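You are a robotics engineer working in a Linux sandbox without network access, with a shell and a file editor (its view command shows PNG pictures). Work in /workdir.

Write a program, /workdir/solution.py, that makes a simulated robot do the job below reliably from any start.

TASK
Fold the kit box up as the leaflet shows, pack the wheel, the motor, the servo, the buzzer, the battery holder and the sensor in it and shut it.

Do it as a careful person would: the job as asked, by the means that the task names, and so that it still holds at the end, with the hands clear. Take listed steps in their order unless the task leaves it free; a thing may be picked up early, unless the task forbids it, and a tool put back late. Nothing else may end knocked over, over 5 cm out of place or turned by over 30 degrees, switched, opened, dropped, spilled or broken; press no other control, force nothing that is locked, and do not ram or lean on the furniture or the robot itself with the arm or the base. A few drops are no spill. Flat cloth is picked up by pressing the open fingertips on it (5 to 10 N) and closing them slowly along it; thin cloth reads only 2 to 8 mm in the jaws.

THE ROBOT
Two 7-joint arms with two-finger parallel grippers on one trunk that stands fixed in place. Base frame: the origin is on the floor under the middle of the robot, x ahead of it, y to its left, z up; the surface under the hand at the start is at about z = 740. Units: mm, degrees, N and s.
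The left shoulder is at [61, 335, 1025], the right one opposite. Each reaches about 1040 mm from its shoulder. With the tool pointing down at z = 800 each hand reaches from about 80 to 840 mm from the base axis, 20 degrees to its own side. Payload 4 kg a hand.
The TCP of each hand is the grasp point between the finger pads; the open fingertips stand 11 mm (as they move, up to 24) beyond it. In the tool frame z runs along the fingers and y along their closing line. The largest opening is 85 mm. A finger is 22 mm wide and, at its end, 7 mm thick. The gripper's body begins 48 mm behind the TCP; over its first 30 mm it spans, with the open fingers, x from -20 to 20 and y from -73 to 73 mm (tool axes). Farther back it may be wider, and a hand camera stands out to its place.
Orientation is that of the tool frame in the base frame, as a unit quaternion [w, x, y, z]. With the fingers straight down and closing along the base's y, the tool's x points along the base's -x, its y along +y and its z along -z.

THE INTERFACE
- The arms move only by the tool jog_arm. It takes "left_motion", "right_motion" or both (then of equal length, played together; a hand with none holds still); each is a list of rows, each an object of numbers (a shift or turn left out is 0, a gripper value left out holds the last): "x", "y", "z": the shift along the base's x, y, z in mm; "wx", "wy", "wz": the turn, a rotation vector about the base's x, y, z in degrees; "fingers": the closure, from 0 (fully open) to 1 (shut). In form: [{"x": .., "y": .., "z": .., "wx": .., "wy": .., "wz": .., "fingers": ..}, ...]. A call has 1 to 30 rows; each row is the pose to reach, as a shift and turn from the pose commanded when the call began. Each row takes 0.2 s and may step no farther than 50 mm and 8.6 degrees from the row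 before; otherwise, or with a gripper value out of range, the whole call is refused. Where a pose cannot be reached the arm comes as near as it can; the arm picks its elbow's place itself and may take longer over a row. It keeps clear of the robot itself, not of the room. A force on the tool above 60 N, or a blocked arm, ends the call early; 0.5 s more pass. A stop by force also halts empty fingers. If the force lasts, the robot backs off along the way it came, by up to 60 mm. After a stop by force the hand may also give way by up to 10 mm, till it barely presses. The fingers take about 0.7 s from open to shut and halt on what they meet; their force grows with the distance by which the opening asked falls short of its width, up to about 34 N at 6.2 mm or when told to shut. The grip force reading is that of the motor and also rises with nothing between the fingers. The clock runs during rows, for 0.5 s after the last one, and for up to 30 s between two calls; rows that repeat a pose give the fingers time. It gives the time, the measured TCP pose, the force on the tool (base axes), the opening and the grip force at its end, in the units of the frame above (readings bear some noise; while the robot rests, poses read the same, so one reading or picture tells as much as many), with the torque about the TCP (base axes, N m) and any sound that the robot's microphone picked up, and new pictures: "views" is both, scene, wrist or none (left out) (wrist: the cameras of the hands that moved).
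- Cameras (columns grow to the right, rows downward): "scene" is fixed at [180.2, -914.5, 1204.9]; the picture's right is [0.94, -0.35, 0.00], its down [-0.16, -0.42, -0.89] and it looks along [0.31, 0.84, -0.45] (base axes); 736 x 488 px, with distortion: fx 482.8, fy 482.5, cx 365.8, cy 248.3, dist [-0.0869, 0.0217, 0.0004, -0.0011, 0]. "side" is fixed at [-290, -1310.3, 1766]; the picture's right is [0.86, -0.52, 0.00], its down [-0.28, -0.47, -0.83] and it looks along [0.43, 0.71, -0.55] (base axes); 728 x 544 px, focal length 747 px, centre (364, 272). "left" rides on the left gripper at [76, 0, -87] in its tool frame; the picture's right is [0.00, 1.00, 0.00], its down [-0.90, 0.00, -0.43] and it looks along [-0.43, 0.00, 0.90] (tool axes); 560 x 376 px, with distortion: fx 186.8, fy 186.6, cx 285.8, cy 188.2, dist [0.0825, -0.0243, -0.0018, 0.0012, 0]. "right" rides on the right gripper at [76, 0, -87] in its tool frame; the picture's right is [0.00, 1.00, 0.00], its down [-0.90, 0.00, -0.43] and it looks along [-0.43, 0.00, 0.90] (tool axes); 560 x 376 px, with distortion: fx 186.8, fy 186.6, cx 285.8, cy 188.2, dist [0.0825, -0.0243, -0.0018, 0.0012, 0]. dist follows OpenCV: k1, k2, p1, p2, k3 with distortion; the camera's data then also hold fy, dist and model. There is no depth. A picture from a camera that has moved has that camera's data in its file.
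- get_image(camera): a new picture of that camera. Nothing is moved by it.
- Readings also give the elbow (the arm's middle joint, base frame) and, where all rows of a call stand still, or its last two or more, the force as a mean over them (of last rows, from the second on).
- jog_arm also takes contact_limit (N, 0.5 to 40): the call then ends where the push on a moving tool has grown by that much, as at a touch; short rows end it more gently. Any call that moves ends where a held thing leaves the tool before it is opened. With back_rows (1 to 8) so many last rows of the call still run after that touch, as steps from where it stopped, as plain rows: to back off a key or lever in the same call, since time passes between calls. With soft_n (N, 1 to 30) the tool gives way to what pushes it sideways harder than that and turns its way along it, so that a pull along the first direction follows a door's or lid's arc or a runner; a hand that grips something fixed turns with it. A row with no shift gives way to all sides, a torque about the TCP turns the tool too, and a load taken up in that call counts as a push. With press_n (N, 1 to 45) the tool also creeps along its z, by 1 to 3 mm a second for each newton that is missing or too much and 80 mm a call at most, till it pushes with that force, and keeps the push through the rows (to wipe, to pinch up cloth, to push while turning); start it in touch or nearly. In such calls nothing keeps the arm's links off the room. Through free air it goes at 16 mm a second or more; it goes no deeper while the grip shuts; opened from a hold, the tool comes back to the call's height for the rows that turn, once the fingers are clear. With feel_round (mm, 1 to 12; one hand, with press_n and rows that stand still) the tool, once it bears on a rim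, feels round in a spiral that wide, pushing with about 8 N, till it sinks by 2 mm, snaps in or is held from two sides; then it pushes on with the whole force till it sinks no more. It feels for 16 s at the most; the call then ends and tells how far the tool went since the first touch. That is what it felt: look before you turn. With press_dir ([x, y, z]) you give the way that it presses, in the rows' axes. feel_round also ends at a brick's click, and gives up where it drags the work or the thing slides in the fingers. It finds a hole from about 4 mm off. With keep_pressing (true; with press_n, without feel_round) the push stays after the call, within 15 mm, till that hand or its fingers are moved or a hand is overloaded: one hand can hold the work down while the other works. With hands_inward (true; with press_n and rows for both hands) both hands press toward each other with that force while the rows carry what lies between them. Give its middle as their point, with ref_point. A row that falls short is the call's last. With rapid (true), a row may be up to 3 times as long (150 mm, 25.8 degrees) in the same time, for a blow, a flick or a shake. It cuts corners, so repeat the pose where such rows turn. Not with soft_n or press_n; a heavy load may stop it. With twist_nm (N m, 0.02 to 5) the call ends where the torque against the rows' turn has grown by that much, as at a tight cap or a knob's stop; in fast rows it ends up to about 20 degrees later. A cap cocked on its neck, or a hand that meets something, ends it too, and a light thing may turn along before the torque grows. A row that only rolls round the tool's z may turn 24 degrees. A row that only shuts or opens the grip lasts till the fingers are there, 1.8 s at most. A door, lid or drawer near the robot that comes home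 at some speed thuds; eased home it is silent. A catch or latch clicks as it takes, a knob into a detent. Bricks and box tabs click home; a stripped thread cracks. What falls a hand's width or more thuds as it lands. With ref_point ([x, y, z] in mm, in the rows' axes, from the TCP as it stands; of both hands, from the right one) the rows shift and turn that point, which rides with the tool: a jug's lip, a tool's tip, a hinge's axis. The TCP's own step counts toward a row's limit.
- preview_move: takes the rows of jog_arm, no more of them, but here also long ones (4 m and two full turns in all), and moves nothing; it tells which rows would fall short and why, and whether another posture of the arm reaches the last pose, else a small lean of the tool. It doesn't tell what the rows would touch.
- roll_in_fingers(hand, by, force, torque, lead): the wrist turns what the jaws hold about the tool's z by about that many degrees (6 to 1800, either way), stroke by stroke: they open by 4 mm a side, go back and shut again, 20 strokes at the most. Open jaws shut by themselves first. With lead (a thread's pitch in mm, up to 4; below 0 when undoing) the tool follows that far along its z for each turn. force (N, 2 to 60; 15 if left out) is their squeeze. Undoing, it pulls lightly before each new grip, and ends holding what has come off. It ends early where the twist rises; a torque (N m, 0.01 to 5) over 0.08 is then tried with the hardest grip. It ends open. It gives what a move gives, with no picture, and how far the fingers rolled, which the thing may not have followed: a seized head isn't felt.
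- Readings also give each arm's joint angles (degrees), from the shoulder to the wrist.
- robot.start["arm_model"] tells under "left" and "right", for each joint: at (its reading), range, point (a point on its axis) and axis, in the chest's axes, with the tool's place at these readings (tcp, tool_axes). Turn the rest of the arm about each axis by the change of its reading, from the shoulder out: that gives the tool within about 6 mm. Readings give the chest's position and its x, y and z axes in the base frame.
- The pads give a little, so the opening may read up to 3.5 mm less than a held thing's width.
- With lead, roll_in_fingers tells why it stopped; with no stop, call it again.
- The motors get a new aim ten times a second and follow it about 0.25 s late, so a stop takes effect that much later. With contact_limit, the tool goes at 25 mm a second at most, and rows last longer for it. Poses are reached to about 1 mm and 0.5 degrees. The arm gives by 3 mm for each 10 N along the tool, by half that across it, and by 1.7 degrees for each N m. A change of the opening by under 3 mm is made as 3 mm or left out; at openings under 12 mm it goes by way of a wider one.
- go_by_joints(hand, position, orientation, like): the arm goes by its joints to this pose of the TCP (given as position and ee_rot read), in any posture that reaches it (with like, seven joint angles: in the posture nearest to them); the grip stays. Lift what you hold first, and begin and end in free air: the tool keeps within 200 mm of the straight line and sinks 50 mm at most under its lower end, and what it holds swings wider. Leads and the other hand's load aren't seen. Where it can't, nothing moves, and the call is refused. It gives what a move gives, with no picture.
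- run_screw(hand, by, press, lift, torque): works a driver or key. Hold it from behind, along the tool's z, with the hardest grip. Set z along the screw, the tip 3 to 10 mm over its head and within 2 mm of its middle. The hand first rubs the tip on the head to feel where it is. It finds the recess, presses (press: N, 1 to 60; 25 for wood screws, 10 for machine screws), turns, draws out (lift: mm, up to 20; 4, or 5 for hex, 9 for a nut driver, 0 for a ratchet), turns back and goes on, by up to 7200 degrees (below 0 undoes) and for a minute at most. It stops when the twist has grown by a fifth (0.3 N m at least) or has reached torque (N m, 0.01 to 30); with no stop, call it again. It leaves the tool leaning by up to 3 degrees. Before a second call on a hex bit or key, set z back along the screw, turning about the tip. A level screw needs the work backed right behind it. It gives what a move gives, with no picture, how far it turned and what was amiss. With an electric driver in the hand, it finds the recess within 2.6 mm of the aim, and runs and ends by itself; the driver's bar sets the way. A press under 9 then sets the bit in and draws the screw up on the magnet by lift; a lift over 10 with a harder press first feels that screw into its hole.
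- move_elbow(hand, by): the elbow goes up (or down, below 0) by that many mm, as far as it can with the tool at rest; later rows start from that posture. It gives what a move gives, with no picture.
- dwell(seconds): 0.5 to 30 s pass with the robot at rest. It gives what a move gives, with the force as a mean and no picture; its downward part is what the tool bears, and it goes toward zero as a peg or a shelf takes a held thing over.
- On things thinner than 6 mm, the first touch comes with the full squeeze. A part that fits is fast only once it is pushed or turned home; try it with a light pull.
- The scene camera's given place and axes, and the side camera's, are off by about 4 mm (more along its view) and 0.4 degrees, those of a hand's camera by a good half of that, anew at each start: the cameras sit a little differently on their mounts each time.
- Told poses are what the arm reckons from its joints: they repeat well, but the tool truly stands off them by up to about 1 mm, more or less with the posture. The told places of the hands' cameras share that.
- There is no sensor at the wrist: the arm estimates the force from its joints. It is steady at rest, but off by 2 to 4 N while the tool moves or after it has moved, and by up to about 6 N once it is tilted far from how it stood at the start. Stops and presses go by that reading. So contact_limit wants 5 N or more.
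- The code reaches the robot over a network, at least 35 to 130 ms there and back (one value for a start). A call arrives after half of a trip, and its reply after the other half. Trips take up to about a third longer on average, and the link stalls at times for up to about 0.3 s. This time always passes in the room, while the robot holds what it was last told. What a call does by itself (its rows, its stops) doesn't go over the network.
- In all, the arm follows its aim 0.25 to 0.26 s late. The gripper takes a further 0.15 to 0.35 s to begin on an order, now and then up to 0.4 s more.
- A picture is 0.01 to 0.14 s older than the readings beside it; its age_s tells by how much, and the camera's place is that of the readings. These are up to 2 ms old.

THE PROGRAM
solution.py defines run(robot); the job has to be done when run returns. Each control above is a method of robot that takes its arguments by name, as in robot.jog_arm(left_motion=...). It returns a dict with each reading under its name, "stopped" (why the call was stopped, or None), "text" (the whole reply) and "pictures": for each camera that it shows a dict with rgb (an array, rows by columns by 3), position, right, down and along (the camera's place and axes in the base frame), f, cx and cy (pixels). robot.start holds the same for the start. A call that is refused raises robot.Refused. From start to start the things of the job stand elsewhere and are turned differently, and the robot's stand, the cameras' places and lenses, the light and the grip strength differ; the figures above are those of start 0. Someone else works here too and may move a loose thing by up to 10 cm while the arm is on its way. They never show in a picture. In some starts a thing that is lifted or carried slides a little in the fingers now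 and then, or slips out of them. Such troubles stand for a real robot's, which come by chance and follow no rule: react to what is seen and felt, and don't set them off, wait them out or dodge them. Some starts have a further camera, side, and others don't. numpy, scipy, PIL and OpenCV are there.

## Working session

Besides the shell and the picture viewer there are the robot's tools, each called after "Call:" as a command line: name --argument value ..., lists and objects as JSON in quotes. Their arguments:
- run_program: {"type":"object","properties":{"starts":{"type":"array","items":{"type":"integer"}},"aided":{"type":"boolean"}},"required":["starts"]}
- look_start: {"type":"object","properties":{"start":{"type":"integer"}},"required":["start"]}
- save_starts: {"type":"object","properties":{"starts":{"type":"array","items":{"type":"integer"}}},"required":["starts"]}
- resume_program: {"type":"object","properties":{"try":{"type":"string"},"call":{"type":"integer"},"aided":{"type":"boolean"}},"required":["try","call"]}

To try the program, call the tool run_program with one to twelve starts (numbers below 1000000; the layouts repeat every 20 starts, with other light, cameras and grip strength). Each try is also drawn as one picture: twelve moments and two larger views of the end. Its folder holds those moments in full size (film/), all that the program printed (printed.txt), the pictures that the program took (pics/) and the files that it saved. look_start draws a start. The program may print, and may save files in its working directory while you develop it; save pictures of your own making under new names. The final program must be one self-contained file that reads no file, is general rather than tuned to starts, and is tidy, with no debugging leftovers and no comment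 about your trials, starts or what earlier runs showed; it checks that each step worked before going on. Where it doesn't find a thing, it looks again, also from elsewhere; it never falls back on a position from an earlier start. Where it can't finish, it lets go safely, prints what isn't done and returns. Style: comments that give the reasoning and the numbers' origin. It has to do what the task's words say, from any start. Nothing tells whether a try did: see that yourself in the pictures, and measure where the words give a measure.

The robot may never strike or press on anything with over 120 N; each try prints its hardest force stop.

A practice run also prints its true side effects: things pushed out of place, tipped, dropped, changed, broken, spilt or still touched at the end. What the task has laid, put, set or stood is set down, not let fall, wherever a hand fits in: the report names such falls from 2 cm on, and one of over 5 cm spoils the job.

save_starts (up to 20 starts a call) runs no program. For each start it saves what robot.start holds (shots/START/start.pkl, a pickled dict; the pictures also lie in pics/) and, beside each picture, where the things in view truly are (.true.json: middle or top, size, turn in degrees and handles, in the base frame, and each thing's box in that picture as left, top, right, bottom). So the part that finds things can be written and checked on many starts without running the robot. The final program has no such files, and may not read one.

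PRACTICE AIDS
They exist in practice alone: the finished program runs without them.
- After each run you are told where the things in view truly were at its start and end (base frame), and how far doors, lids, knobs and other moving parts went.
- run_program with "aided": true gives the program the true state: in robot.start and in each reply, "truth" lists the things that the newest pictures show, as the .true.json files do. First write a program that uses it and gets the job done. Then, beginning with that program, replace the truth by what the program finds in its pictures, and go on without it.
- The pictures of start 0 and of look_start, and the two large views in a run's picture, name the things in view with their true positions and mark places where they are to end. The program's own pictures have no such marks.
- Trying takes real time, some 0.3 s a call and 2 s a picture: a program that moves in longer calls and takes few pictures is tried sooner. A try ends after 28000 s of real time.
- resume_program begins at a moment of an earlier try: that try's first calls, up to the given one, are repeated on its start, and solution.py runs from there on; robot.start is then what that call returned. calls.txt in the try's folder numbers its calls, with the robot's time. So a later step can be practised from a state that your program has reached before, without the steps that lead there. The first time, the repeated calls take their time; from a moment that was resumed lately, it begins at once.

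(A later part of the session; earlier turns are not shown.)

```bash
cd /workdir; cat src/e_arm.py
```

```text
# ---------------------------------------------------------------------------- the hands

OPEN = 85.0  # the widest opening
PAD = 11.0  # half a finger's width
UP_SLOWLY = 8  # mm a row, for moves in touch with the card


class Blocked(Exception):
    """A move was ended by a force or by something in the arm's way."""


class Pose:
    """The TCP's place, the tool's axes and the opening of the fingers."""

    def __init__(self, position, axes, gap):
        self.position, self.axes, self.gap = position, axes, gap

    def shifted(self, shift):
        return Pose(self.position + shift, self.axes, self.gap)

    def raised(self, height):
        return self.shifted(height * EZ)

    def backed(self, way):
        return self.shifted(-way * self.axes[:, 2])

    def opened(self, gap):
        return Pose(self.position, self.axes, gap)

    def on(self, box):
        """This pose of the box frame, in the base frame."""
        return Pose(box.origin + box.axes @ self.position, box.axes @ self.axes, self.gap)


def tip_depth(gap):
    """How far the fingertips stand beyond the TCP: they swing on 57 mm links as they close."""
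    return 24.2 - 57.15 * (cos(5.8) - np.sqrt(1 - (gap / 2 / 57.15 - sin(5.8)) ** 2))


def tips(point, axes, gap=0.0, x=0.0, y=0.0):
    """The pose that puts the spot (x, y) of the plane of the fingertips at a point."""
    return Pose(point - axes @ vec(x, y, tip_depth(gap)), axes, gap)


def down(azimuth, tilt=0.0):
    """Tool axes pointing down, the camera towards `azimuth`, then tilted to point towards +Y."""
    return turn(EX, tilt) @ turn(EZ, azimuth) @ np.diag([1.0, -1, -1])


def axes_from(y, z):
    return np.column_stack([np.cross(y, z), y, z])


class Kinematics:
    """An arm's joints, from the model that the robot gives at the start."""

    def __init__(self, start, side):
        model = start["arm_model"][side]
        chest, origin = np.array(start["chest axes"]).T, vec(*start["chest position"])
        self.zero, self.limits = vec(*model["at"]), np.array(model["range"], float)
        self.points = np.array(model["point"]) @ chest.T + origin
        self.axes = unit(np.array(model["axis"]) @ chest.T)
        self.tcp = chest @ model["tcp"] + origin
        self.tool = Rotation.from_matrix(chest @ np.array(model["tool_axes"]).T).as_matrix()

    def forward(self, joints):
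        """The TCP's place and axes, and a point on each joint's axis with that axis."""
        r, t, points, axes = np.eye(3), np.zeros(3), [], []
        for point, axis, angle in zip(self.points, self.axes, joints - self.zero):
            points.append(r @ point + t)
            axes.append(r @ axis)
            step = turn(axis, angle)
            r, t = r @ step, t + r @ (point - step @ point)
        return r @ self.tcp + t, r @ self.tool, np.array(points), np.array(axes)

    def posture(self, pose):
        """Joints for a pose with the elbow up, and how many degrees they keep from their ends."""
        joints = vec(30, 40, 0, 90, 0, 50, 0)
        for count in range(80):
            position, tool, points, axes = self.forward(joints)
            # 300 mm, about a link's length, counts as much as a radian.
            miss = np.r_[(pose.position - position) / 300, np.radians(to_rotvec(pose.axes @ tool.T))]
            slope = np.vstack([np.cross(axes, position - points).T / 300, axes.T])
            inverse = slope.T @ np.linalg.inv(slope @ slope.T + 1e-4 * np.eye(6))
            elbow_up = -0.3 * np.radians(joints[2]) * np.eye(7)[2] * (count < 60)
            step = inverse @ miss + (np.eye(7) - inverse @ slope) @ elbow_up
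            joints = wrap(joints + np.degrees(step) * min(1, 0.3 / (abs(step).max() + 1e-9)))
            if abs(step).max() < 1e-4:
                break
        room = min((joints - self.limits[:, 0]).min(), (self.limits[:, 1] - joints).min())
        return joints, room if np.linalg.norm(miss) < 0.01 else -180.0


class Arms:
    """Moves both hands through poses of the base frame, and keeps their newest readings."""

    def __init__(self, robot):
        self.robot, self.reading, self.heard = robot, robot.start, ""
        self.kinematics = {side: Kinematics(robot.start, side) for side in HANDS}
        self.aim = {side: self.pose(side) for side in HANDS}
        self.holding = {}

    def pose(self, side):
        w, x, y, z = self.reading[side + "_ee_rot"]
        return Pose(vec(*self.reading[side + "_position"]),
                    Rotation.from_quat([x, y, z, w]).as_matrix(), self.gap(side))

    def gap(self, side):
        return float(self.reading[side + "_finger_gap"])

    def force(self, side):
        return vec(*self.reading[side + "_ft_force"])

    def take_stock(self, side):
        """Rows count from the robot's own aim, which stops and presses shift: start afresh."""
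        self.aim[side] = self.pose(side).opened(self.aim[side].gap)

    def move(self, paths, step=45.0, twist=8.0, **options):
        """Plays a list of poses for each hand in `paths`; returns why it stopped, or None."""
        rows = {side: [] for side in paths}
        for goals in zip(*paths.values()):
            starts = [(rows[side] or [self.aim[side]])[-1] for side in paths]
            legs = [(b.position - a.position, to_rotvec(b.axes @ a.axes.T))
                    for a, b in zip(starts, goals)]
            count = 1 + int(max(max(np.linalg.norm(shift) / step, np.linalg.norm(spin) / twist)
                                for shift, spin in legs))
            for side, a, b, (shift, spin) in zip(paths, starts, goals, legs):
                rows[side] += [Pose(a.position + shift * k, from_rotvec(spin * k) @ a.axes, b.gap)
                               for k in np.arange(1, count + 1) / count]
        while any(rows.values()):
            batch = {side: rows[side][:30] for side in rows}
            stopped = self.jog(batch, options)
            done = 30
            if stopped and "held thing left" in stopped and "contact_limit" not in options:
                # A panel that slides off the fingers reads as a lost load: go on from that row.
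                done = int(re.search(r"row (\d+)", stopped).group(1)) - 1
            elif stopped and "contact_limit" in options:
                return stopped
            elif stopped:
                raise Blocked(stopped)
            rows = {side: rows[side][done:] for side in rows}
        return None

    def jog(self, batch, options):
        motions = {}
        for side, poses in batch.items():
            aim = self.aim[side]
            motions[side + "_motion"] = [dict(zip(
                ("x", "y", "z", "wx", "wy", "wz", "fingers"),
                map(float, (*(p.position - aim.position), *to_rotvec(p.axes @ aim.axes.T),
                            np.clip(1 - p.gap / OPEN, 0, 1))))) for p in poses]
        self.reading = self.robot.jog_arm(**motions, **options)
        self.heard += str(self.reading.get("heard") or "")
        for side, poses in batch.items():
            self.aim[side] = poses[-1]
            short = any(key.startswith(side + " hand out of reach") for key in self.reading)
            if self.reading["stopped"] or short:
                self.take_stock(side)
        return self.reading["stopped"]

    def travel(self, side, pose):
        """Goes through free air by the joints, so that each step begins in a known posture."""
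        joints, _ = self.kinematics[side].posture(pose)
        x, y, z, w = map(float, Rotation.from_matrix(pose.axes).as_quat())
        self.reading = self.robot.go_by_joints(
            hand=side, position=pose.position.tolist(), orientation=[w, x, y, z],
            like=joints.tolist())
        self.take_stock(side)
        if self.reading["stopped"]:
            raise Blocked(self.reading["stopped"])
        self.move({side: [pose]})

    def wait(self, seconds):
        self.reading = self.robot.dwell(seconds=seconds)

    def hold(self, side, force, sideways=(0, 0, 0)):
        """Presses straight down with the fingers, from just above, and keeps pressing."""
        press = dict(press_n=force, keep_pressing=True, press_dir=[0, 0, -1])
        self.holding[side] = force
        self.move({side: [self.aim[side]] * 6}, **press)
        self.ease(side, sideways)

    def ease(self, side, sideways):
        """A tilted tool gives sideways as it presses; shifts it till only `sideways` is felt."""
        press = dict(press_n=self.holding[side], keep_pressing=True, press_dir=[0, 0, -1])
        for _ in range(2):
            # The arm gives about 0.55 mm a newton; a little less keeps this from overshooting.
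            shift = 0.45 * (self.force(side) - sideways) * vec(1, 1, 0)
            self.move({side: [self.aim[side].shifted(shift)] * 3}, **press)

    def slide(self, goals):
        """Presses lightly on the card, from just above, draws it along to the goals and lifts off.

        The pads hold better than the table does; under a hard press the card would judder.
        """
        press = dict(press_n=12, press_dir=[0, 0, -1])
        self.move({side: [self.aim[side]] * 8 for side in goals}, keep_pressing=True, **press)
        self.move({side: [goal] * 2 for side, goal in goals.items()}, step=8, twist=1.5, **press)
        self.move({side: [goal.raised(12), goal.raised(30)] for side, goal in goals.items()})
        for side in goals:
            self.take_stock(side)

    def let_go(self, side, height=30):
        """Lifts a holding hand, undoing the sideways shift as the load falls: else it drags."""
        spring = 0.6 * self.holding.pop(side)
        aim = self.aim[side]
        shift = (self.pose(side).position - aim.position) * vec(1, 1, 0)
        self.move({side: [aim.raised(spring / 2).shifted(shift * 0.25),
                          aim.raised(spring).shifted(shift * 0.75),
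                          aim.raised(spring + 8).shifted(shift)]})
        self.take_stock(side)
        if height:
            self.move({side: [self.aim[side].raised(height)]})

    def view(self, camera):
        return View(camera, self.robot.get_image(camera=camera)["pictures"][camera])
```

```bash
cd /workdir; cat src/f_fold.py
```

```text
# ---------------------------------------------------------------------------- poses on the box

def outward(angle):
    """The way a back panel runs that stands `angle` degrees up from flat."""
    return vec(0, -cos(angle), sin(angle))


def inward(angle):
    """The normal of that panel's inner face."""
    return vec(0, sin(angle), cos(angle))


def on_lid(back, lid, way, off=0.0):
    """The point `way` up the lid's middle and `off` to its inside, at these hinge angles."""
    return (vec(0, -91.5, HALF) + WALL * outward(back) + way * outward(back + lid)
            + off * inward(back + lid))


def forward(angle):
    """The way a front panel runs that stands `angle` degrees up from flat."""
    return vec(0, cos(angle), sin(angle))


def on_front(front, top, inner, way, off=0.0):
    """The point `way` down the inner wall and `off` to its outside; angles are from flat."""
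    return (vec(0, 91.5, HALF) + WALL * forward(front) + 6.5 * forward(top)
            + way * forward(inner) + off * forward(inner - 90))


def jaws(first, second):
    """Both fingertips' inner edges at two points of the YZ plane, the camera to the far side."""
    y = unit(second - first)
    return tips((first + second) / 2, axes_from(y, np.cross(EX, y)), np.linalg.norm(second - first))


class Rake:
    """Poses of the two fingertips, side by side along a panel's free edge."""

    def __init__(self, foot, out, along, camera_out=False, gap=OPEN):
        self.foot, self.out, self.along, self.gap = foot, out, along, gap
        self.camera = 1 if camera_out else -1

    def at(self, way, z, lean=0.0, other=None):
        """The leading corners `way` out from the foot at height z; the second may be elsewhere."""
        half = (self.gap / 2 + 3.5) * self.along  # to the middle of a 7 mm finger
        first, second = (self.foot + w * self.out + h * EZ + side
                         for (w, h), side in (((way, z), half), (other or (way, z), -half)))
        y = unit(first - second)
        y = y * np.sign(y @ np.cross(-EZ, self.camera * self.out))
        z = -(cos(lean) * EZ + sin(lean) * self.out)
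        return tips((first + second) / 2, axes_from(y, unit(z - y * (y @ z))), self.gap,
                    x=-self.camera * PAD)


# ---------------------------------------------------------------------------- folding

# A crease springs back: bent to a peak and held for 4 s, it rests at about 0.65 (peak - 12).
SET_TIME = 4.0


def rest_angle(peak):
    return 0.65 * (peak - 12)


class Folder:
    """The steps of the leaflet."""

    def __init__(self, robot):
        self.arms = Arms(robot)
        self.mounts = dict.fromkeys((*HANDS, "scene"), np.zeros(6))
        self.box = None

    def move(self, side, *poses, **options):
        return self.arms.move({side: [pose.on(self.box) for pose in poses]}, **options)

    def travel(self, side, pose):
        self.arms.travel(side, pose.on(self.box))

    def lift(self, side, height):
        self.arms.move({side: [self.arms.aim[side].raised(height)]})

    def view_from(self, side, pose, travel=False):
        if travel:
            self.travel(side, pose)
        self.move(side, pose, pose)  # the repeated pose lets the arm come to rest
        return self.arms.view(side)

    def look(self, views, *hinges):
        """Finds the box anew near where it was, with the angles of these hinges."""
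        free = {"x": 5, "y": 5, "yaw": 2, **dict.fromkeys(hinges, 10)}
        box, _, found = fit_box(self.box, views, self.mounts, free)
        if found < 0.5:
            box, _, found = fit_box(search_near(self.box, views, self.mounts), views, self.mounts, free)
        self.box = box
        return found

    def expect(self, changes):
        self.box = self.box.changed(changes)

    # ---- finding the blank and making room for the work

    def find(self):
        first = View("right", self.arms.robot.start["pictures"]["right"])
        self.box = find_blank([first], self.mounts)
        views = [first] + [self.view_from("right", tips(vec(0, y, 160), down(azimuth), OPEN), go)
                           for azimuth, y, go in ((-50, -60, True), (20, -130, False),
                                                  (120, -30, False))]
        self.box, self.mounts, found = fit_box(
            self.box, views, self.mounts, {"x": 10, "y": 10, "yaw": 3}, calibrate=["right"])
        self.first_x = self.box["x"]
        self.board_y = board_edge(self.box, views, self.mounts, min(self.first_x + 35, 450))
        return found

    def aim_left_camera(self):
        self.move("right", tips(vec(0, -230, 160), down(90), OPEN))
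        views = [self.view_from("left", tips(vec(x, 110, 160), down(azimuth), OPEN), go)
                 for azimuth, x, go in ((-150, 40, True), (0, -10, False))]
        fixed = {"x": 0.5, "y": 0.5, "yaw": 0.1}
        _, self.mounts, found = fit_box(self.box, views, self.mounts, fixed, calibrate=["left"])
        return found

    def make_room(self):
        """Slides the blank square to the robot and clear of the parts' board."""
        goal = self.box.changed({"x": min(self.first_x - 30, 450), "yaw": 0,
                                 "y": min(self.board_y - 255, -140)})
        touch = {"left": tips(vec(0, 55, 2 * HALF + 5), down(0, -25)),
                 "right": tips(vec(0, -260, 2 * HALF + 5), down(0, 25))}
        self.arms.move({side: [pose.raised(80).on(self.box), pose.on(self.box)]
                        for side, pose in touch.items()})
        self.arms.slide({side: pose.on(goal) for side, pose in touch.items()})
        self.box = goal
        self.look([self.view_from("right", tips(vec(0, -130, 160), down(0), OPEN))])

    def hold_floor(self, side):
        """Pins the floor with shut fingers, leaning away from where the other hand works."""
        if side == "left":
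            pose, force = tips(vec(0, 55, 2 * HALF), down(0, -35)), 35
        else:
            pose, force = tips(vec(0, -50, 2 * HALF), down(0, 35)), 35
        self.move(side, pose.raised(60), pose.raised(8))
        self.arms.hold(side, force)

    def hold_front(self, tilt, force):
        """Pins the locked front wall with the open left fingers, leaning away from the lid."""
        pose = tips(vec(0, 87, 56), down(90, -tilt), OPEN, x=PAD)
        self.move("left", pose.raised(60), pose.raised(8))
        self.arms.hold("left", force)

    def get_under(self, side, rake, edge, squeeze, rise):
        """Gets both fingertips under an edge that lies flat on the table.

        One finger presses against the edge and lifts it by friction, the other slips in beneath,
        and the first then follows.
        """
        low, near, far = -0.5, edge - squeeze, edge - squeeze + 5
        self.move(side, rake.at(edge + 5, 90, other=(edge + 10, 90)),
                  rake.at(edge + 5, 8, other=(edge + 10, 8)))
        self.move(side, rake.at(edge + 4, low, other=(edge + 9, low)),
                  rake.at(near, low, other=(far, low)), step=5)
        self.move(side, rake.at(near, rise, other=(far, low)),
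                  *(rake.at(*first, other=(near, low))
                    for first in ((near, rise), (far, rise), (far, low), (near, low))), step=2.7)

    # ---- steps 2 and 3: sides and ears

    def raise_side(self, s):
        width = 52.5
        self.arms.ease("left", -4 * s * self.box.axes[:, 0])
        rake = Rake(vec(s * 96.5, -20, 0), s * EX, EY, camera_out=s > 0)
        self.get_under("right", rake, width, 7, 9)
        poses = []
        for angle, below, beyond in ((15, 7, 7), (25, 8, 6), (35, 8, 5), (50, 11, 3), (70, 12, 2),
                                     (90, 14, 2)):
            poses.append(rake.at(width * cos(angle) + HALF * sin(angle) - beyond,
                                 HALF + width * sin(angle) - HALF * cos(angle) - below))
        self.move("right", *poses, step=6)
        self.move("right", rake.at(width + 3, 22))
        self.expect({("side", s): rest_angle(90)})

    def crease_side(self, s):
        rake = Rake(vec(s * 96.5, -35, 0), s * EX, EY, camera_out=s > 0, gap=0)
        peak = 155 if s < 0 else 163

        def arc(angle):
            return rake.at(42.5 * cos(angle) + HALF * sin(angle),
                           HALF + 42.5 * sin(angle) - HALF * cos(angle))
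        self.move("right", rake.at(55.5, 22), rake.at(37.5, 24),
                  *map(arc, np.linspace(90, peak, 7)), step=12)
        self.arms.wait(SET_TIME + 1)
        self.move("right", *map(arc, np.linspace(peak - 15, 80, 5)), rake.at(42.5, 35),
                  rake.at(52.5, 100), step=25)
        self.expect({("side", s): 85})

    def ear_pose(self, s, e, angle, gap):
        """The fingers over an ear's end from above, the ear being turned in by `angle`."""
        way = vec(-s * sin(angle), e * cos(angle), 0)
        azimuth = 90 * e + s * e * angle + (180 if s > 0 else 0)
        return tips(vec(s * 97, e * 88, 22) + 46 * way, down(azimuth), gap)

    def turn_ear_in(self, side, s, e, peak=148):
        start = self.ear_pose(s, e, -12, 50)
        self.travel(side, start.raised(80))
        self.move(side, start)
        self.move(side, start.opened(0))
        self.move(side, *(self.ear_pose(s, e, a, 0) for a in np.linspace(-12, peak, 9)))
        self.arms.wait(SET_TIME)
        self.move(side, *(self.ear_pose(s, e, a, 0) for a in np.linspace(peak, 88, 4)))
        free = self.ear_pose(s, e, 88, 25)
        self.move(side, free)
        self.move(side, free.raised(90))
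        self.expect({("ear", s, e): 87})

    # ---- steps 4 to 6: the front wall and its roll

    def raise_front(self):
        rake = Rake(vec(0, 0, 0), EY, EX)
        self.travel("left", rake.at(210, 110))
        self.get_under("left", rake, 203, 5, 12)
        poses = []
        for front, bend in ((6, 8.5), (12, 17), (20, 24), (30, 33), (42, 43)):
            _, y, z = on_front(front, front + bend / 2, front + bend, 51, HALF)
            poses.append(rake.at(y - 3, z - 11, lean=front / 2))
        self.move("left", *poses, rake.at(110, 62, 25), rake.at(97, 42, 25), rake.at(92, 40, 25),
                  step=8)
        self.arms.wait(SET_TIME)
        self.move("left", rake.at(150, 40, 25), rake.at(190, 70, 25), rake.at(190, 130, 25), step=20)
        self.expect({"front": 48})

    def crease_roll(self):
        """Grips the inner wall up to the wall top and bends both over, away from the ears."""
        def grip(front, bend, gap, way=0):
            inner = front + bend
            return Pose(on_front(front, inner, inner, 20.7 + way), down(0, inner - 90), gap)
        self.travel("left", grip(50, 0, 42, 90))
        self.move("left", grip(50, 0, 42))
        self.move("left", grip(50, 0, 0))
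        self.move("left", *(grip(front, bend, 0) for front, bend in (
            (48, 15), (45, 30), (40, 50), (30, 75), (20, 95), (15, 108))), step=10, twist=4)
        self.arms.wait(SET_TIME)
        self.move("left", grip(25, 60, 0), step=10, twist=4)
        self.move("left", grip(25, 60, 34))
        self.move("left", grip(25, 60, 34, 80))
        self.expect({"front": 25, "top": 55, "inner": 5})

    def roll_front(self):
        """Pushes the wall upright, rolls the inner wall over the ears and pinches it home."""
        def push(front, bend, way, tilt, top, into):
            # The finger's back thickens from 7 to 13 mm; its most forward corner does the pushing.
            inner, y = front + bend, forward(180 - tilt)
            corners = (0 * y, 7 * y, 13 * y - 6 * np.cross(EX, y))
            lead = max(-corner @ forward(inner - 90) for corner in corners)
            return on_front(front, front + top, inner, way, HALF + lead - into)

        def leaning(point):
            return jaws(point - 50 * forward(135), point)

        def pinch(gap, z):
            return jaws(vec(0, 93, z), vec(0, 93 - gap, z))
        self.move("left", leaning(vec(0, 190, 130)), leaning(vec(0, 185, 60)))
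        self.move("left", *(leaning(push(front, bend, 35, 45, bend - 6, 1)) for front, bend in (
            (30, 64), (45, 68), (60, 74), (72, 82), (80, 90))), step=8)
        self.move("left", *(jaws(vec(0, 93.5, z), push(90, bend, 36, 0, 90, 2)) for bend, z in (
            (100, 36), (112, 30), (125, 30), (140, 30))), twist=4)
        self.move("left", pinch(30, 25), pinch(30, 25), step=4)
        for gap, z in ((40, 10), (40, 5), (24, 5), (18, 5)):
            self.move("left", *[pinch(gap, z)] * 3)
        self.move("left", *[pinch(10, 5).opened(0)] * 6)
        pinched = self.arms.gap("left")
        self.move("left", pinch(10, 5).opened(34))
        self.move("left", pinch(10, 75).opened(34))
        self.expect({"front": 90, "top": 90, "inner": 90})
        return pinched

    def press_tabs_home(self):
        def on_top(z):
            return tips(vec(0, 86, z), down(0))
        self.arms.heard = ""
        self.move("left", on_top(75))
        self.move("left", *[on_top(z) for z in (56, 53, 50, 47, 44) for _ in range(5)])
        self.move("left", on_top(110))
        return self.arms.heard.count("click")

    # ---- steps 7 and 8: back wall, wings and flap

    def raise_back(self):
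        """Stands the back wall up and creases the lid's hinge by bending it over the box."""
        rake = Rake(vec(0, 0, 0), -EY, EX)

        def at_end(angle, lean, below, beyond):
            end = vec(0, -91.5, HALF) + 269 * outward(angle)
            _, y, z = end - below * inward(-lean) - beyond * outward(-lean)
            return rake.at(-y, z, lean)

        def on_back(lid, way, lean):
            _, y, z = on_lid(90, lid, way, -HALF)
            return rake.at(-y, z, lean)
        self.travel("right", rake.at(368, 110))
        self.get_under("right", rake, 361, 5, 12)
        self.move("right", *(at_end(*row) for row in (
            (3, 5, 10, 4), (6, 15, 11, 3), (10, 25, 13, 2), (20, 25, 15, 1), (35, 25, 18, 0),
            (50, 20, 20, 0), (65, 15, 22, 0), (80, 10, 22, 0))), step=12)
        over = [on_back(*row) for row in ((0, 190, 10), (15, 185, 20), (30, 165, 28),
                                          (45, 140, 28), (58, 125, 25))]
        self.move("right", *over, step=15)
        self.arms.wait(SET_TIME)
        self.move("right", *over[-2::-1], *(at_end(angle, 10, 22, 0) for angle in (80, 70, 60)),
                  at_end(60, 10, -40, -30), step=35)
        self.expect({"back": 44, "lid": 28})

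    def draw_out(self, room):
        """Slides the box out with the holding hand: its near side is too close to the shoulder."""
        shift = min(self.first_x + room, 460) - self.box["x"]
        if shift > 10:
            force = self.arms.holding["left"]
            self.arms.let_go("left", 0)
            self.arms.slide({"left": self.arms.aim["left"].shifted(shift * EX)})
            self.expect({"x": self.box["x"] + shift})
            return True

    def wing_frame(self, s):
        """A wing's hinge at the lid's foot, with the ways outward, inward and up the lid."""
        back, lid = self.box["back"], self.box["lid"]
        return on_lid(back, lid, 0) + s * 92 * EX, s * EX, inward(back + lid), outward(back + lid)

    def turn_wing(self, s, peak=125):
        """Grips a wing from above and turns it in, as far as the hand clears the lid."""
        foot, out, inside, up = self.wing_frame(s)
        tilt = 0 if s > 0 else 8

        def grip(angle, gap, way=0):
            radial = cos(angle) * out + sin(angle) * inside
            z = -(cos(tilt) * up + sin(tilt) * radial)
            x = s * (cos(tilt) * radial - sin(tilt) * up)
            return Pose(foot + 29 * radial + (131 + way) * up - tip_depth(0) * z,
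                        axes_from(np.cross(z, x), z), gap)
        self.travel("right", grip(0, OPEN, 90))
        self.move("right", grip(0, OPEN))
        self.move("right", grip(0, 0))
        self.move("right", *(grip(angle, 0) for angle in np.linspace(0, peak, 6)), step=15)
        self.arms.wait(SET_TIME)
        rest = rest_angle(peak)
        self.move("right", grip(100, 0), grip(rest, 0))
        self.move("right", grip(rest, 25))
        self.move("right", grip(rest, 25, 100))
        self.expect({("wing", s): 70})

    def pinch_wing(self, s, peak=160):
        """Squeezes a wing against the lid, so that it rests square and will enter the box."""
        foot, out, inside, up = self.wing_frame(s)

        def astride(p, q, clear, way=131):
            # The farther in the fingers are, the more they lean, to keep the palm off the flap.
            lean = np.interp(p, [-35, 26], [26, 10])
            z, x = -(cos(lean) * up + sin(lean) * out), cos(lean) * out - sin(lean) * up
            gap = q + HALF + clear
            return tips(foot + p * out + (q - gap / 2) * inside + way * up,
                        axes_from(np.cross(z, -x), z), gap, x=PAD)

        def squeezed(angle):
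            return astride(36 * cos(angle) + HALF * sin(angle), 36 * sin(angle) - HALF * cos(angle), 0)
        self.travel("right", astride(28, 28, 12, 225))
        self.move("right", astride(28, 28, 12))
        for pose in (astride(5, 28, 10), astride(-8, 28, 2), squeezed(128), squeezed(145),
                     squeezed(peak)):
            self.move("right", pose, step=10)
        self.arms.wait(SET_TIME)
        self.move("right", squeezed(128), astride(-5, 32, 5), astride(22, 32, 12),
                  astride(22, 32, 12, 230), step=20)
        self.expect({("wing", s): 89})

    def turn_flap(self):
        """Grips the flap and bends it in, lowering the lid so that the hand stays upright."""
        def grip(back, lid, flap, gap, way=0):
            angle = back + lid + flap
            return Pose(on_lid(back, lid, LID) + (42 + way) * outward(angle),
                        down(0, 90 - angle), gap)
        now = self.box["back"], self.box["lid"], 0
        self.travel("right", grip(*now, OPEN, 60))
        self.move("right", grip(*now, OPEN, -5))
        self.move("right", grip(*now, 0))
        self.move("right", grip(35, 28, 30, 0), grip(22, 26, 70, 0), grip(10, 22, 106, 0),
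                  step=20, twist=6)
        self.arms.wait(SET_TIME)
        self.move("right", grip(25, 26, 80, 0), grip(44, 28, 60, 0), step=20, twist=5)
        self.arms.wait(2)
        self.move("right", grip(30, 28, 60, 0))
        self.move("right", grip(30, 28, 60, 51))
        self.move("right", grip(30, 28, 60, 51, 70))
        self.expect({"back": 15, "lid": 25, "flap": 62})

    # ---- step 9: the lid

    def behind_lid(self, z):
        return tips(vec(0, -360, z), axes_from(-inward(60), -outward(60)), y=-13)

    def shut_lid(self):
        def finger(point, slope, gap=0.0, corner=(0, 0)):
            """The leading finger's corner (out from its pad, back from its tip) at a point."""
            axes = axes_from(-inward(slope), -outward(slope))
            return tips(point, axes, gap, y=-gap / 2 - corner[0]).backed(-corner[1])

        def under_edge(angle, slope, deep):
            return finger(vec(0, -91.5, HALF) + 220 * outward(angle), slope, 0, (13, deep))

        def push(back, lid, way, slope, gap=0.0):
            meet = back + lid - slope
            corner = max(((0, 0), (7, 0), (13, 6)), key=lambda c: c[0] * cos(meet) - c[1] * sin(meet))
            return finger(on_lid(back, lid, way, -HALF), slope, gap, corner)

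        def astride(lid, way=60):
            return jaws(on_lid(90, lid, way, -HALF), vec(0, -94.5, 44))

        def tuck(y, z):
            return tips(vec(0, y, z), down(90, -48), OPEN, x=-PAD)
        self.move("right", self.behind_lid(30), under_edge(10, 60, 15))
        self.move("right", *(under_edge(angle, slope, 18) for angle, slope in (
            (25, 60), (40, 60), (55, 60), (70, 58), (85, 55))),
            push(60, 38, 120, 52), push(62, 36, 45, 50), step=20)
        for row in ((75, 32, 45, 52), (90, 30, 45, 58), (90, 42, 50, 62), (90, 50, 55, 66, 40),
                    (90, 62, 60, 68, 80)):
            self.move("right", push(*row), step=10)
        self.move("right", astride(66), step=10)
        self.arms.let_go("left", 0)
        self.move("left", tuck(125, 80), tuck(120, 92))
        self.move("right", astride(72.5))
        self.move("left", tuck(100, 88), tuck(79.5, 76), step=6)
        self.arms.move({"left": [tuck(80, 74).on(self.box)], "right": [astride(81).on(self.box)]},
                       step=3)
        self.move("left", tuck(115, 95))
        self.move("right", astride(88, 66), step=3)
        self.move("right", astride(88, 66).shifted(vec(0, -4, 6)),
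                  astride(88, 66).shifted(vec(0, -30, 80)))
        self.expect({"back": 90, "lid": 88, "flap": 90})

    def press_lid(self):
        def on_top(z):
            return tips(vec(0, 72, z), down(90, -25), OPEN, x=PAD)
        self.move("left", on_top(100), on_top(66))
        self.move("left", *[on_top(z) for z in (60, 56, 54) for _ in range(3)])
        self.move("left", on_top(130))
```

```bash
cd /workdir; cat src/g_run.py dev/dbg.py dev/ed.py dev/vt.py; ls runs | tail -8
```

```text
Job = Folder
def steps(j):
    a = j.arms
    top = lambda side, x, y, z, az, go=False: j.view_from(side, tips(vec(x, y, z), down(az), OPEN), go)
    sides = [("side", -1), ("side", 1)]
    S = []
    def step(name): return lambda f: S.append((name, f))
    S += [("find", lambda: (log(j.find(), j.board_y, j.mounts['right'].round(2)), j.look([a.view('right')]))), ("aim", lambda: log(j.aim_left_camera(), j.mounts['left'].round(2))), ("room", j.make_room)]
    S += [("hold", lambda: (j.hold_floor("left"), j.look([top("right", 30, -100, 150, 0)])))]
    S += [("far", lambda: (j.raise_side(1), j.crease_side(1), j.lift("right", 30), (j.draw_out(35) and (j.look([top("right", -20, -100, 150, 0)], sides[1]), j.hold_floor("left"))), j.look([top("right", -20, -100, 150, 0)], sides[1])))]
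    S += [("near", lambda: (j.move("right", tips(vec(-150, -60, 120), down(0), OPEN)), j.raise_side(-1), j.crease_side(-1), j.look([top("right", -50, -100, 150, 0)], *sides)))]
    S += [("backears", lambda: (j.turn_ear_in("right", 1, -1), j.turn_ear_in("right", -1, -1), j.look([top("right", -50, -140, 150, 0)], *sides, ("ear", 1, -1), ("ear", -1, -1))))]
    S += [("swap", lambda: (a.let_go("left", 100), j.move("left", tips(vec(0, 200, 130), down(0), OPEN)), j.look([top("right", -50, -100, 150, 0)], *sides), j.hold_floor("right"), j.look([top("left", -50, 100, 150, 0)], *sides)))]
    S += [("frontears", lambda: (j.turn_ear_in("left", 1, 1), j.turn_ear_in("left", -1, 1), j.look([top("left", 0, 160, 150, -90, True)], *sides, ("ear", 1, 1), ("ear", -1, 1))))]
    S += [("frontup", lambda: (j.raise_front(), j.look([top("left", 0, 150, 170, 0, True)], "front", "inner")))]
    S += [("crease", lambda: (j.crease_roll(), j.look([top("left", 0, 150, 170, 0)], "front", "top", "inner")))]
    S += [("roll", lambda: (log("  pinched", j.roll_front()), log("  clicks", j.press_tabs_home())))]
    S += [("swap2", lambda: (a.let_go("right", 110), j.move("right", tips(vec(0, -220, 150), down(0, 0), OPEN)), j.look([top("left", 0, 80, 170, 90, True)], *sides), j.hold_front(35, 30), j.look([top("right", 0, -220, 170, 90)])))]
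    S += [("back", j.raise_back)]
    S += [("shift", lambda: (j.lift("right", 50), (j.draw_out(65) and (j.look([top("right", 0, -230, 300, 90), a.view("left")], "back", "lid"), j.hold_front(35, 30))), j.look([top("right", 0, -230, 300, 90), a.view("left")], "back", "lid")))]
    for s in (1, -1):
        S += [("wing%d" % s, lambda s=s: (j.turn_wing(s), j.look([a.view("right"), a.view("left")], "back", "lid", ("wing", s))))]
        S += [("pinch%d" % s, lambda s=s: (j.pinch_wing(s), j.look([top("right", 0, -200, 300, 90, True), a.view("left")], "back", "lid", ("wing", s))))]
    S += [("flap", lambda: (j.turn_flap(), j.look([top("right", 0, -240, 280, 0), a.view("left")], "back", "lid", "flap"), j.travel("right", j.behind_lid(240))))]
    S += [("free", lambda: (a.let_go("left", 60), j.look([top("left", 0, 60, 170, 90)], *sides, "back", "lid")))]
    S += [("shut", lambda: (j.hold_front(48, 25), j.shut_lid()))]
    S += [("press", lambda: (j.press_lid(), j.look([top("left", 0, 60, 170, 90)], "back", "lid")))]
    return S


import pickle, base64, time, traceback
LOG=None
def log(*a):
    global LOG
    if LOG is None: LOG=open('log.txt','w',buffering=1)
    print(*a,file=LOG)
SH={'left side':('side',1),'right side':('side',-1),'left front ear':('ear',1,1),'right front ear':('ear',-1,1),'left back ear':('ear',1,-1),'right back ear':('ear',-1,-1),'front wall':'front','wall top':'top','inner wall':'inner','back wall':'back','lid':'lid','left lid wing':('wing',1),'right lid wing':('wing',-1),'lid flap':'flap'}
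def short(k): return k if isinstance(k,str) else k[0]+''.join('+' if x>0 else '-' for x in k[1:])
class Spy:
    def __init__(s,robot,n=0): s.r=robot; s.start=robot.start; s.Refused=robot.Refused; s.n=n; s.T={}; s.things={}; s.peak=0; s.t=0; s.verbose=0
    def __getattr__(s,name):
        def call(**k):
            try: r=getattr(s.r,name)(**k)
            except s.r.Refused as e: s.n+=1; log('  REFUSED',s.n,name,str(e)[:200]); raise
            s.n+=1; s.t=r.get('t',s.t)
            t=r.get('truth') or []
            if isinstance(t,dict): t=t.get('things',t)
            for x in t:
                s.things[x['name']]=x
                if x['name']=='kit box': s.T.update(x=x['centre'][0],y=x['centre'][1],yaw=wrap(x['yaw']-180))
                elif x['name'][8:] in SH: s.T[SH[x['name'][8:]]]=x['now']
            known=('taken','stops so far','left_','right_','chest','truth','text','pictures','stopped','left joints allow','right joints allow')
            for key,v in r.items():
                if key!='t' and not key.startswith(known): log('  NOTE',s.n,key[:50],':',str(v)[:130])
            if r.get('stopped'): log('  STOP',s.n,r['stopped'][:110])
            if name!='get_image':
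                F={h:np.linalg.norm(r[h+'_ft_force']) for h in HANDS if h not in s.job.arms.holding}
                s.peak=max([s.peak,*F.values()])
                if s.verbose: log('   ',s.n,name[:3],*[f"{h[0]} F{r[h+'_ft_force']} g{r[h+'_finger_gap']}".replace(', ',',') for h in HANDS if h+'_motion' in k or name!='jog_arm'])
            return r
        return call
def state(j): return {k:v for k,v in vars(j).items() if k not in('arms','box')}|dict(box=j.box and j.box.values,aim={h:vars(p) for h,p in j.arms.aim.items()},holding=dict(j.arms.holding),kin={h:vars(k) for h,k in j.arms.kinematics.items()})
def restore(robot,blob):
    d=pickle.loads(base64.b64decode(blob)); j=Job.__new__(Job); a=j.arms=Arms.__new__(Arms)
    a.robot,a.reading,a.heard=robot,robot.start,''; a.aim={h:Pose(**p) for h,p in d.pop('aim').items()}; a.holding=d.pop('holding'); a.kinematics={}
    for h,k in d.pop('kin').items(): a.kinematics[h]=Kinematics.__new__(Kinematics); vars(a.kinematics[h]).update(k)
    j.box=Box(0,0,0).changed(d.pop('box')); vars(j).update(d); return j
_look=Job.look
def look(j,views,*hinges,**kw):
    r=j.arms.robot; before=dict(j.box.values); out=_look(j,views,*hinges,**kw); T=dict(r.T); r.T.clear()
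    with open('looks.pkl','ab') as f: pickle.dump(dict(n=r.n,step=r.step,before=before,after=j.box.values,T=T,hinges=hinges,kw=kw,mounts=j.mounts,views=[(v.camera,{k:(cv2.imencode('.png',np.asarray(x))[1] if k=='rgb' else x) for k,x in v.picture.items()}) for v in views]),f)
    b=j.box; d=vec(*[b[k]-before[k] for k in('x','y','yaw')]).round(1)
    log(f"  look {r.n} {b['x']:.0f},{b['y']:.0f},{b['yaw']:.1f} d{d.tolist()}",f"err{vec(*[b[k]-T[k] for k in('x','y','yaw')]).round(1).tolist()}" if 'x' in T else '',f"q{out:.2f}",*[f"{short(h)}={b[h]:.0f}"+(f"/{T[h]:.0f}" if h in T else '') for h in hinges],*[f"({short(h)} {T[h]:.0f})" for h in HINGES if h in T and h not in hinges and abs(T[h]-b[h])>3])
    return out
Job.look=look
RESUME=None; UNTIL=None; VERBOSE=()
def run(robot):
    spy=Spy(robot,RESUME[1] if RESUME else 0); j=restore(spy,RESUME[2]) if RESUME else Job(spy); spy.job=j; S={}; t0=time.time()
    todo=steps(j)
    if RESUME: todo=todo[[n for n,_ in todo].index(RESUME[0]):]
    try:
        for name,f in todo:
            S[name]=(spy.n,base64.b64encode(pickle.dumps(state(j))).decode()); pickle.dump(S,open('states.pkl','wb'))
            if name==UNTIL: break
            spy.step=name; spy.peak=0; spy.verbose=name in VERBOSE; n0=spy.n; log(f'# {name} call {n0} t={spy.t:.0f} real {time.time()-t0:.0f}'); out=f()
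            if spy.peak>25: log('  peak',round(spy.peak))
        log('# finished',spy.n,spy.t,round(time.time()-t0))
    except Exception: log('FAIL',traceback.format_exc()[-600:])
class Ed:
    def __init__(s,p): s.p='/workdir/src/'+p+'.py'; s.s=open(s.p).read()
    def r(s,a,b):
        assert s.s.count(a)>=1,a
        s.s=s.s.replace(a,b); return s
    def between(s,a,b,new):
        i=s.s.index(a); j=s.s.index(b,i+1) if b else len(s.s); s.s=s.s[:i]+new+s.s[j:]; return s
    def w(s): open(s.p,'w').write(s.s)
import json,glob,sys,pickle,time
from PIL import Image
exec(''.join(open(f'/workdir/src/{n}.py').read() for n in('a_base','b_box','c_see')))
def load(path):
    d=json.load(open(path.replace('.png','.json'))); d['rgb']=np.array(Image.open(path).convert('RGB'))
    return View(path.split('_')[-1][:-4],d)
def draw(box,view,mount,sc=2,match=2):
    im=cv2.resize(np.array(view.picture['rgb']),None,fx=sc,fy=sc,interpolation=cv2.INTER_CUBIC)
    e=Edges(box,view,mount)
    if len(e.kind):
        r=e.responses(1).max(1)
        for p,k,a in zip(e.pixels,e.kind,r): cv2.circle(im,tuple(((p+.5)*sc*16-8).astype(int)),22,[(0,255,0),(0,255,255),(0,0,255)][k] if a>.5 else (255,0,0),-1,cv2.LINE_AA,4)
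    return im
def grid(ims,cols,out='v/m.png'):
    h=max(i.shape[0] for i in ims); w=max(i.shape[1] for i in ims); M=np.zeros((h*((len(ims)+cols-1)//cols),w*cols,3),'u1')
    for k,i in enumerate(ims): M[k//cols*h:k//cols*h+i.shape[0],k%cols*w:k%cols*w+i.shape[1]]=i
    Image.fromarray(M).save('/workdir/'+out)
M0={k:np.zeros(6) for k in('left','right','scene','side')}
np.set_printoptions(suppress=True,precision=2,linewidth=200)
045_start2
045_start6
046_start18
046_start6
047_start6
048_start18
049_start18
049_start6
```

```bash
cd /workdir; ./mkd "" "" 049_start6 frontup; ./mkd "" "" 049_start18 frontup; ./lg 200 049
```

```text
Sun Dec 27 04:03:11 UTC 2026
=== runs/049_start18
# find call 0 t=0 real 0
0.85498320268757 132.0 [ 0.25 -0.11 -0.11  0.93 -2.71 -4.08]
  look 9 377,-80,0.6 d[0.2, 0.2, -0.0] err[0.5, -0.9, -0.4] q0.88
# aim call 9 t=20 real 10
0.8303715670436187 [-0.19  0.14 -0.26  2.28  1.54  2.61]
# room call 16 t=42 real 19
  look 22 355,-128,-0.8 d[9.1, 11.5, -0.8] err[0.5, -0.5, 0.2] q0.80
# hold call 22 t=54 real 27
  look 28 356,-129,-0.8 d[0.3, -0.4, -0.0] err[0.8, -0.9, 0.2] q0.74
# far call 28 t=60 real 33
  STOP 38 stopped in row 5 (right hand): the held thing left the tool; the commanded pose is now the measured one
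  look 46 395,-134,-4.1 d[-16.3, -5.3, -3.3] err[-0.0, -1.2, -0.1] q0.67 side+=71/87 (ear+- -25) (ear++ -25)
  look 52 396,-135,-4.2 d[0.7, -0.6, -0.1] err[0.7, -0.8, -0.2] q0.69 side+=74/87 (ear++ -25)
# near call 52 t=101 real 62
  STOP 63 stopped in row 4 (right hand): the held thing left the tool; the commanded pose is now the measured one
  look 66 396,-134,-3.5 d[0.5, 0.5, 0.7] err[-0.7, -0.3, -0.5] q0.69 side-=85/85 side+=75/87 (ear-- -13) (ear-+ -13) (ear++ -25)
# backears call 66 t=128 real 82
  look 86 397,-136,-3.5 d[0.3, -1.2, -0.0] err[0.5, -1.5, -0.5] q0.73 side-=86/86 side+=91/88 ear+-=82/85 ear--=82/85 (ear-+ -13) (ear++ -25)
# swap call 86 t=182 real 126
  look 91 396,-134,-3.4 d[-0.7, 1.5, 0.1] err[0.8, -1.0, -0.4] q0.71 side-=86/86 side+=94/88 (ear-- 85) (ear-+ -13) (ear+- 85) (ear++ -25)
  look 97 394,-134,-3.3 d[-1.8, -0.0, 0.0] err[-1.0, -1.0, -0.3] q0.61 side-=86/86 side+=92/88 (ear-- 85) (ear-+ -13) (ear+- 85)
# frontears call 97 t=195 real 135
  look 119 395,-134,-3.1 d[1.2, -0.4, 0.2] err[-0.8, -1.4, -0.1] q0.74 side-=86/86 side+=90/88 ear++=87/86 ear-+=87/86 (ear+- 85)
# finished 119 257.3 182
=== runs/049_start6
# find call 0 t=0 real 0
0.8168373151308305 92.0 [ 0.04  0.04 -0.07  0.75 -0.78  1.22]
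  look 9 453,-112,21.9 d[-0.1, 0.2, 0.0] err[-1.1, 0.3, -0.1] q0.88
# aim call 9 t=19 real 10
0.8183254344391785 [ 0.06 -0.13  0.02  1.26  1.07 -2.77]
# room call 16 t=41 real 20
  look 22 429,-156,5.1 d[6.4, 7.2, 5.1] err[-0.6, 0.2, 0.1] q0.78
# hold call 22 t=54 real 32
  look 28 430,-157,5.1 d[0.8, -1.0, -0.0] err[-0.9, 0.2, 0.1] q0.71
# far call 28 t=61 real 37
  STOP 38 stopped in row 4 (right hand): the held thing left the tool; the commanded pose is now the measured one
  look 46 451,-160,3.1 d[-8.6, -2.9, -2.0] err[-0.6, -0.7, 0.1] q0.67 side+=75/86 (ear+- -18) (ear++ -18)
  look 52 452,-160,3.0 d[0.3, -0.7, -0.1] err[-1.3, -0.4, -0.0] q0.69 side+=77/86 (ear++ -18)
# near call 52 t=101 real 64
  STOP 63 stopped in row 6 (right hand): the held thing left the tool; the commanded pose is now the measured one
  look 66 453,-160,3.4 d[0.9, -0.1, 0.5] err[-1.4, -0.5, 0.4] q0.72 side-=85/86 side+=77/86 (ear-- -15) (ear-+ -16) (ear++ -18)
# backears call 66 t=128 real 86
  look 86 452,-160,3.6 d[-1.0, 0.0, 0.2] err[-1.3, -0.5, 0.6] q0.74 side-=86/86 side+=86/87 ear+-=82/85 ear--=86/86 (ear-+ -15) (ear++ -18)
# swap call 86 t=182 real 129
  look 91 451,-160,3.6 d[-0.6, 0.7, -0.0] err[-1.0, -0.8, 0.6] q0.76 side-=86/86 side+=84/87 (ear-+ -15) (ear++ -18)
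  look 97 453,-159,3.4 d[1.7, 0.8, -0.1] err[0.7, 0.0, -0.6] q0.62 side-=86/86 side+=89/87 (ear-+ -15)
# frontears call 97 t=195 real 138
  look 119 452,-159,3.3 d[-0.2, -0.2, -0.1] err[-0.5, -0.2, 0.3] q0.65 side-=87/86 side+=87/87 ear++=86/86 ear-+=87/85
# finished 119 258.1 190resume at call 119
resume at call 119
```

Call:
resume_program --try "049_start18" --call 119 --aided true

```text
start 18: the program ran to its end; ended at 609 s after 146 calls; force stops 0; side effects: none; picture: runs/050_start18/film.png
truly, at the start (base frame, mm): kit box middle [376.0, -79.0, 741.0], turned -179.0 degrees; wheel middle [543.0, 255.0, 758.0], turned -131.0 degrees; kit box inside top [376.0, -81.0, 743.0], turned -179.0 degrees; motor middle [473.0, 314.0, 760.0], turned -39.0 degrees; servo middle [421.0, 254.0, 759.0], turned -44.0 degrees; buzzer middle [488.0, 192.0, 758.0], turned -46.0 degrees; battery holder middle [401.0, 377.0, 758.0], turned -43.0 degrees; sensor middle [348.0, 317.0, 758.0], turned -38.0 degrees; kit box front wall middle [374.0, 39.0, 741.0], turned to -0.0 degrees (shut 90.0, open 0.0); kit box wall top middle [374.0, 69.0, 741.0], turned to -0.0 degrees (shut 90.0, open 0.0); kit box inner wall middle [373.0, 98.0, 741.0], turned to -0.0 degrees (shut 90.0, open 0.0); kit box left side middle [499.0, -77.0, 741.0], turned to 0.0 degrees (shut 90.0, open 0.0); kit box right side middle [253.0, -81.0, 741.0], turned to 0.0 degrees (shut 90.0, open 0.0); kit box left front ear middle [497.0, 40.0, 741.0], turned to -0.0 degrees (shut 90.0, open 0.0); kit box right front ear middle [251.0, 37.0, 741.0], turned to -0.0 degrees (shut 90.0, open 0.0); kit box back wall middle [378.0, -197.0, 741.0], turned to -0.0 degrees (shut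 90.0, open 0.0)
truly, at the end (base frame, mm): kit box middle [410.0, -93.0, 742.0], turned 175.0 degrees; wheel middle [543.0, 255.0, 758.0], turned -131.0 degrees; kit box inside top [410.0, -95.0, 743.0], turned 175.0 degrees; motor middle [473.0, 314.0, 760.0], turned -39.0 degrees; servo middle [421.0, 254.0, 759.0], turned -44.0 degrees; buzzer middle [488.0, 192.0, 758.0], turned -46.0 degrees; sensor middle [348.0, 317.0, 758.0], turned -38.0 degrees; kit box wall top middle [418.0, -5.0, 794.0], turned to 95.0 degrees (shut 90.0, open 0.0); kit box inner wall middle [418.0, -9.0, 768.0], turned to 84.2 degrees (shut 90.0, open 0.0); kit box front wall middle [419.0, -1.0, 768.0], turned to 89.5 degrees (shut 90.0, open 0.0); kit box left front ear middle [485.0, -11.0, 768.0], turned to 89.6 degrees (shut 90.0, open 0.0); kit box right front ear middle [351.0, 1.0, 768.0], turned to 89.6 degrees (shut 90.0, open 0.0); kit box left side middle [506.0, -102.0, 768.0], turned to 89.9 degrees (shut 90.0, open 0.0); kit box right side middle [314.0, -84.0, 768.0], turned to 89.8 degrees (shut 90.0, open 0.0); kit box lid flap middle [387.0, -354.0, 899.0], turned to 59.2 degrees (shut 90.0, open 0.0); kit box left back ear middle [469.0, -189.0, 768.0], turned to 85.4 degrees (shut 90.0, open 0.0)
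truly, parts that move: kit box front wall turns from 90 (shut) to 0 (open) degrees: -0 at the start, -0 to 90.5 on the way, 89.5 at the end; kit box wall top turns from 90 (shut) to 0 (open) degrees: -0 at the start, -0 to 98.5 on the way, 95 at the end; kit box inner wall turns from 90 (shut) to 0 (open) degrees: -0 at the start, -0.3 to 109.1 on the way, 84.2 at the end; kit box left side turns from 90 (shut) to 0 (open) degrees: 0 at the start, 0 to 153.7 on the way, 89.9 at the end; kit box right side turns from 90 (shut) to 0 (open) degrees: 0 at the start, 0 to 147.7 on the way, 89.8 at the end; kit box left front ear turns from 90 (shut) to 0 (open) degrees: -0 at the start, -54.2 to 147.9 on the way, 89.6 at the end; kit box right front ear turns from 90 (shut) to 0 (open) degrees: -0 at the start, -31.3 to 147.8 on the way, 89.6 at the end; kit box back wall turns from 90 (shut) to 0 (open) degrees: -0 at the start, -0.2 to 0.5 on the way, 0.3 at the end
```

```bash
cd /workdir; ./lg 220
```

```text
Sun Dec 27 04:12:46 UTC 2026
=== runs/050_start18
# frontup call 119 t=0 real 0
  look 131 396,-135,-3.4 d[1.0, -0.3, -0.3] err[0.2, -1.6, -0.4] q0.57 front=52/49 inner=-3/1 (ear+- 85)
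# crease call 131 t=286 real 27
  look 142 397,-134,-3.3 d[0.4, 0.2, 0.1] err[0.6, -1.4, -0.3] q0.67 front=34/30 top=50/54 inner=-1/1 (ear+- 85)
# roll call 142 t=312 real 54
  STOP 145 stopped in row 14 (left hand): the held thing left the tool; the commanded pose is now the measured one
  pinched 9.2
  NOTE 155 heard : click, click
  clicks 2
# swap2 call 157 t=342 real 81
  look 164 395,-135,-3.2 d[-1.9, -0.4, 0.1] err[-1.3, -1.8, -0.2] q0.60 side-=90/90 side+=90/90 (top 94) (inner 85) (ear+- 85)
  look 170 397,-134,-3.3 d[2.3, 0.7, -0.1] err[1.0, -1.1, -0.3] q0.98 (top 94) (inner 85)
# back call 170 t=364 real 93
# shift call 180 t=394 real 114
  look 188 409,-117,-4.8 d[-32.7, 17.5, -1.5] err[-1.4, -4.7, 0.2] q0.46 back=42 lid=23/57 (top 94) (inner 85)
  look 195 411,-96,-5.0 d[2.8, 20.9, -0.1] err[0.4, -1.8, 0.0] q0.53 back=38 lid=24 (top 95) (inner 84)
# wing1 call 195 t=420 real 141
  look 206 411,-95,-5.1 d[-0.2, 0.3, -0.2] err[0.2, -1.5, -0.1] q0.45 back=38 lid=22/22 wing+=70/70 (top 95) (inner 84) (flap -9)
# pinch1 call 206 t=441 real 174
  look 221 411,-95,-5.6 d[-0.2, 0.9, -0.5] err[1.0, 0.4, 0.4] q0.46 back=35 lid=28/26 wing+=89/153 (top 95) (inner 84) (flap -9)
# wing-1 call 221 t=494 real 230
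  look 232 409,-98,-5.3 d[-1.9, -3.8, 0.4] err[-1.9, -4.3, 0.7] q0.34 back=40 lid=21/26 wing-=70/71 (top 95) (inner 84) (flap -9)
# pinch-1 call 232 t=526 real 270
  NOTE 235 right hand out of reach, approached as far as the  : row 3 (row 3: joint 4 at its end (1 is at the shoulder); short by 20.0 mm and 0.0 degrees)
  NOTE 236 right hand out of reach, approached as far as the  : row 1 (row 1: joint 4 at its end (1 is at the shoulder); short by 6.0 mm and 1.0 degrees)
  NOTE 237 right hand out of reach, approached as far as the  : row 1 (row 1: joint 4 at its end (1 is at the shoulder); short by 7.0 mm and 2.0 degrees)
  NOTE 238 right hand out of reach, approached as far as the  : row 1 (row 1: joint 4 at its end (1 is at the shoulder); short by 8.0 mm and 2.0 degrees)
  NOTE 239 right hand out of reach, approached as far as the  : row 1 (row 1: joint 4 at its end (1 is at the shoulder); short by 5.0 mm and 2.0 degrees)
  NOTE 240 right hand out of reach, approached as far as the  : row 1 (row 1: joint 4 at its end (1 is at the shoulder); short by 6.0 mm and 2.0 degrees)
  NOTE 242 right hand out of reach, approached as far as the  : row 1 (row 1: joint 4 at its end (1 is at the shoulder); short by 17.0 mm and 5.0 degrees)
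  look 247 411,-94,-5.6 d[2.2, 4.3, -0.3] err[0.3, -0.1, -0.6] q0.45 back=34 lid=27 wing-=70/71 (top 95) (inner 84) (flap -9)
# flap call 247 t=563 real 307
  look 261 412,-94,-6.0 d[0.6, -0.1, -0.3] err[0.8, -0.2, -1.0] q0.40 back=16 lid=28/31 flap=55/59 (top 95) (inner 84)
# free call 263 t=608 real 353
  STOP 264 stopped in row 3 (left hand): the held thing left the tool; the commanded pose is now the measured one
  REFUSED 265 jog_arm row 1 steps farther than a row can; nothing moved
FAIL 
  File "solution.py", line 547, in move
    stopped = self.jog(batch, options)
  File "solution.py", line 567, in jog
    self.reading = self.robot.jog_arm(**motions, **options)
                   ~~~~~~~~~~~~~~~~~~^^^^^^^^^^^^^^^^^^^^^^
  File "solution.py", line 1118, in call
    try: r=getattr(s.r,name)(**k)
           ~~~~~~~~~~~~~~~~~^^^^^
    return self._answer()
           ~~~~~~~~~~~~^^
Refused: row 1 steps farther than a row can; nothing moved
```

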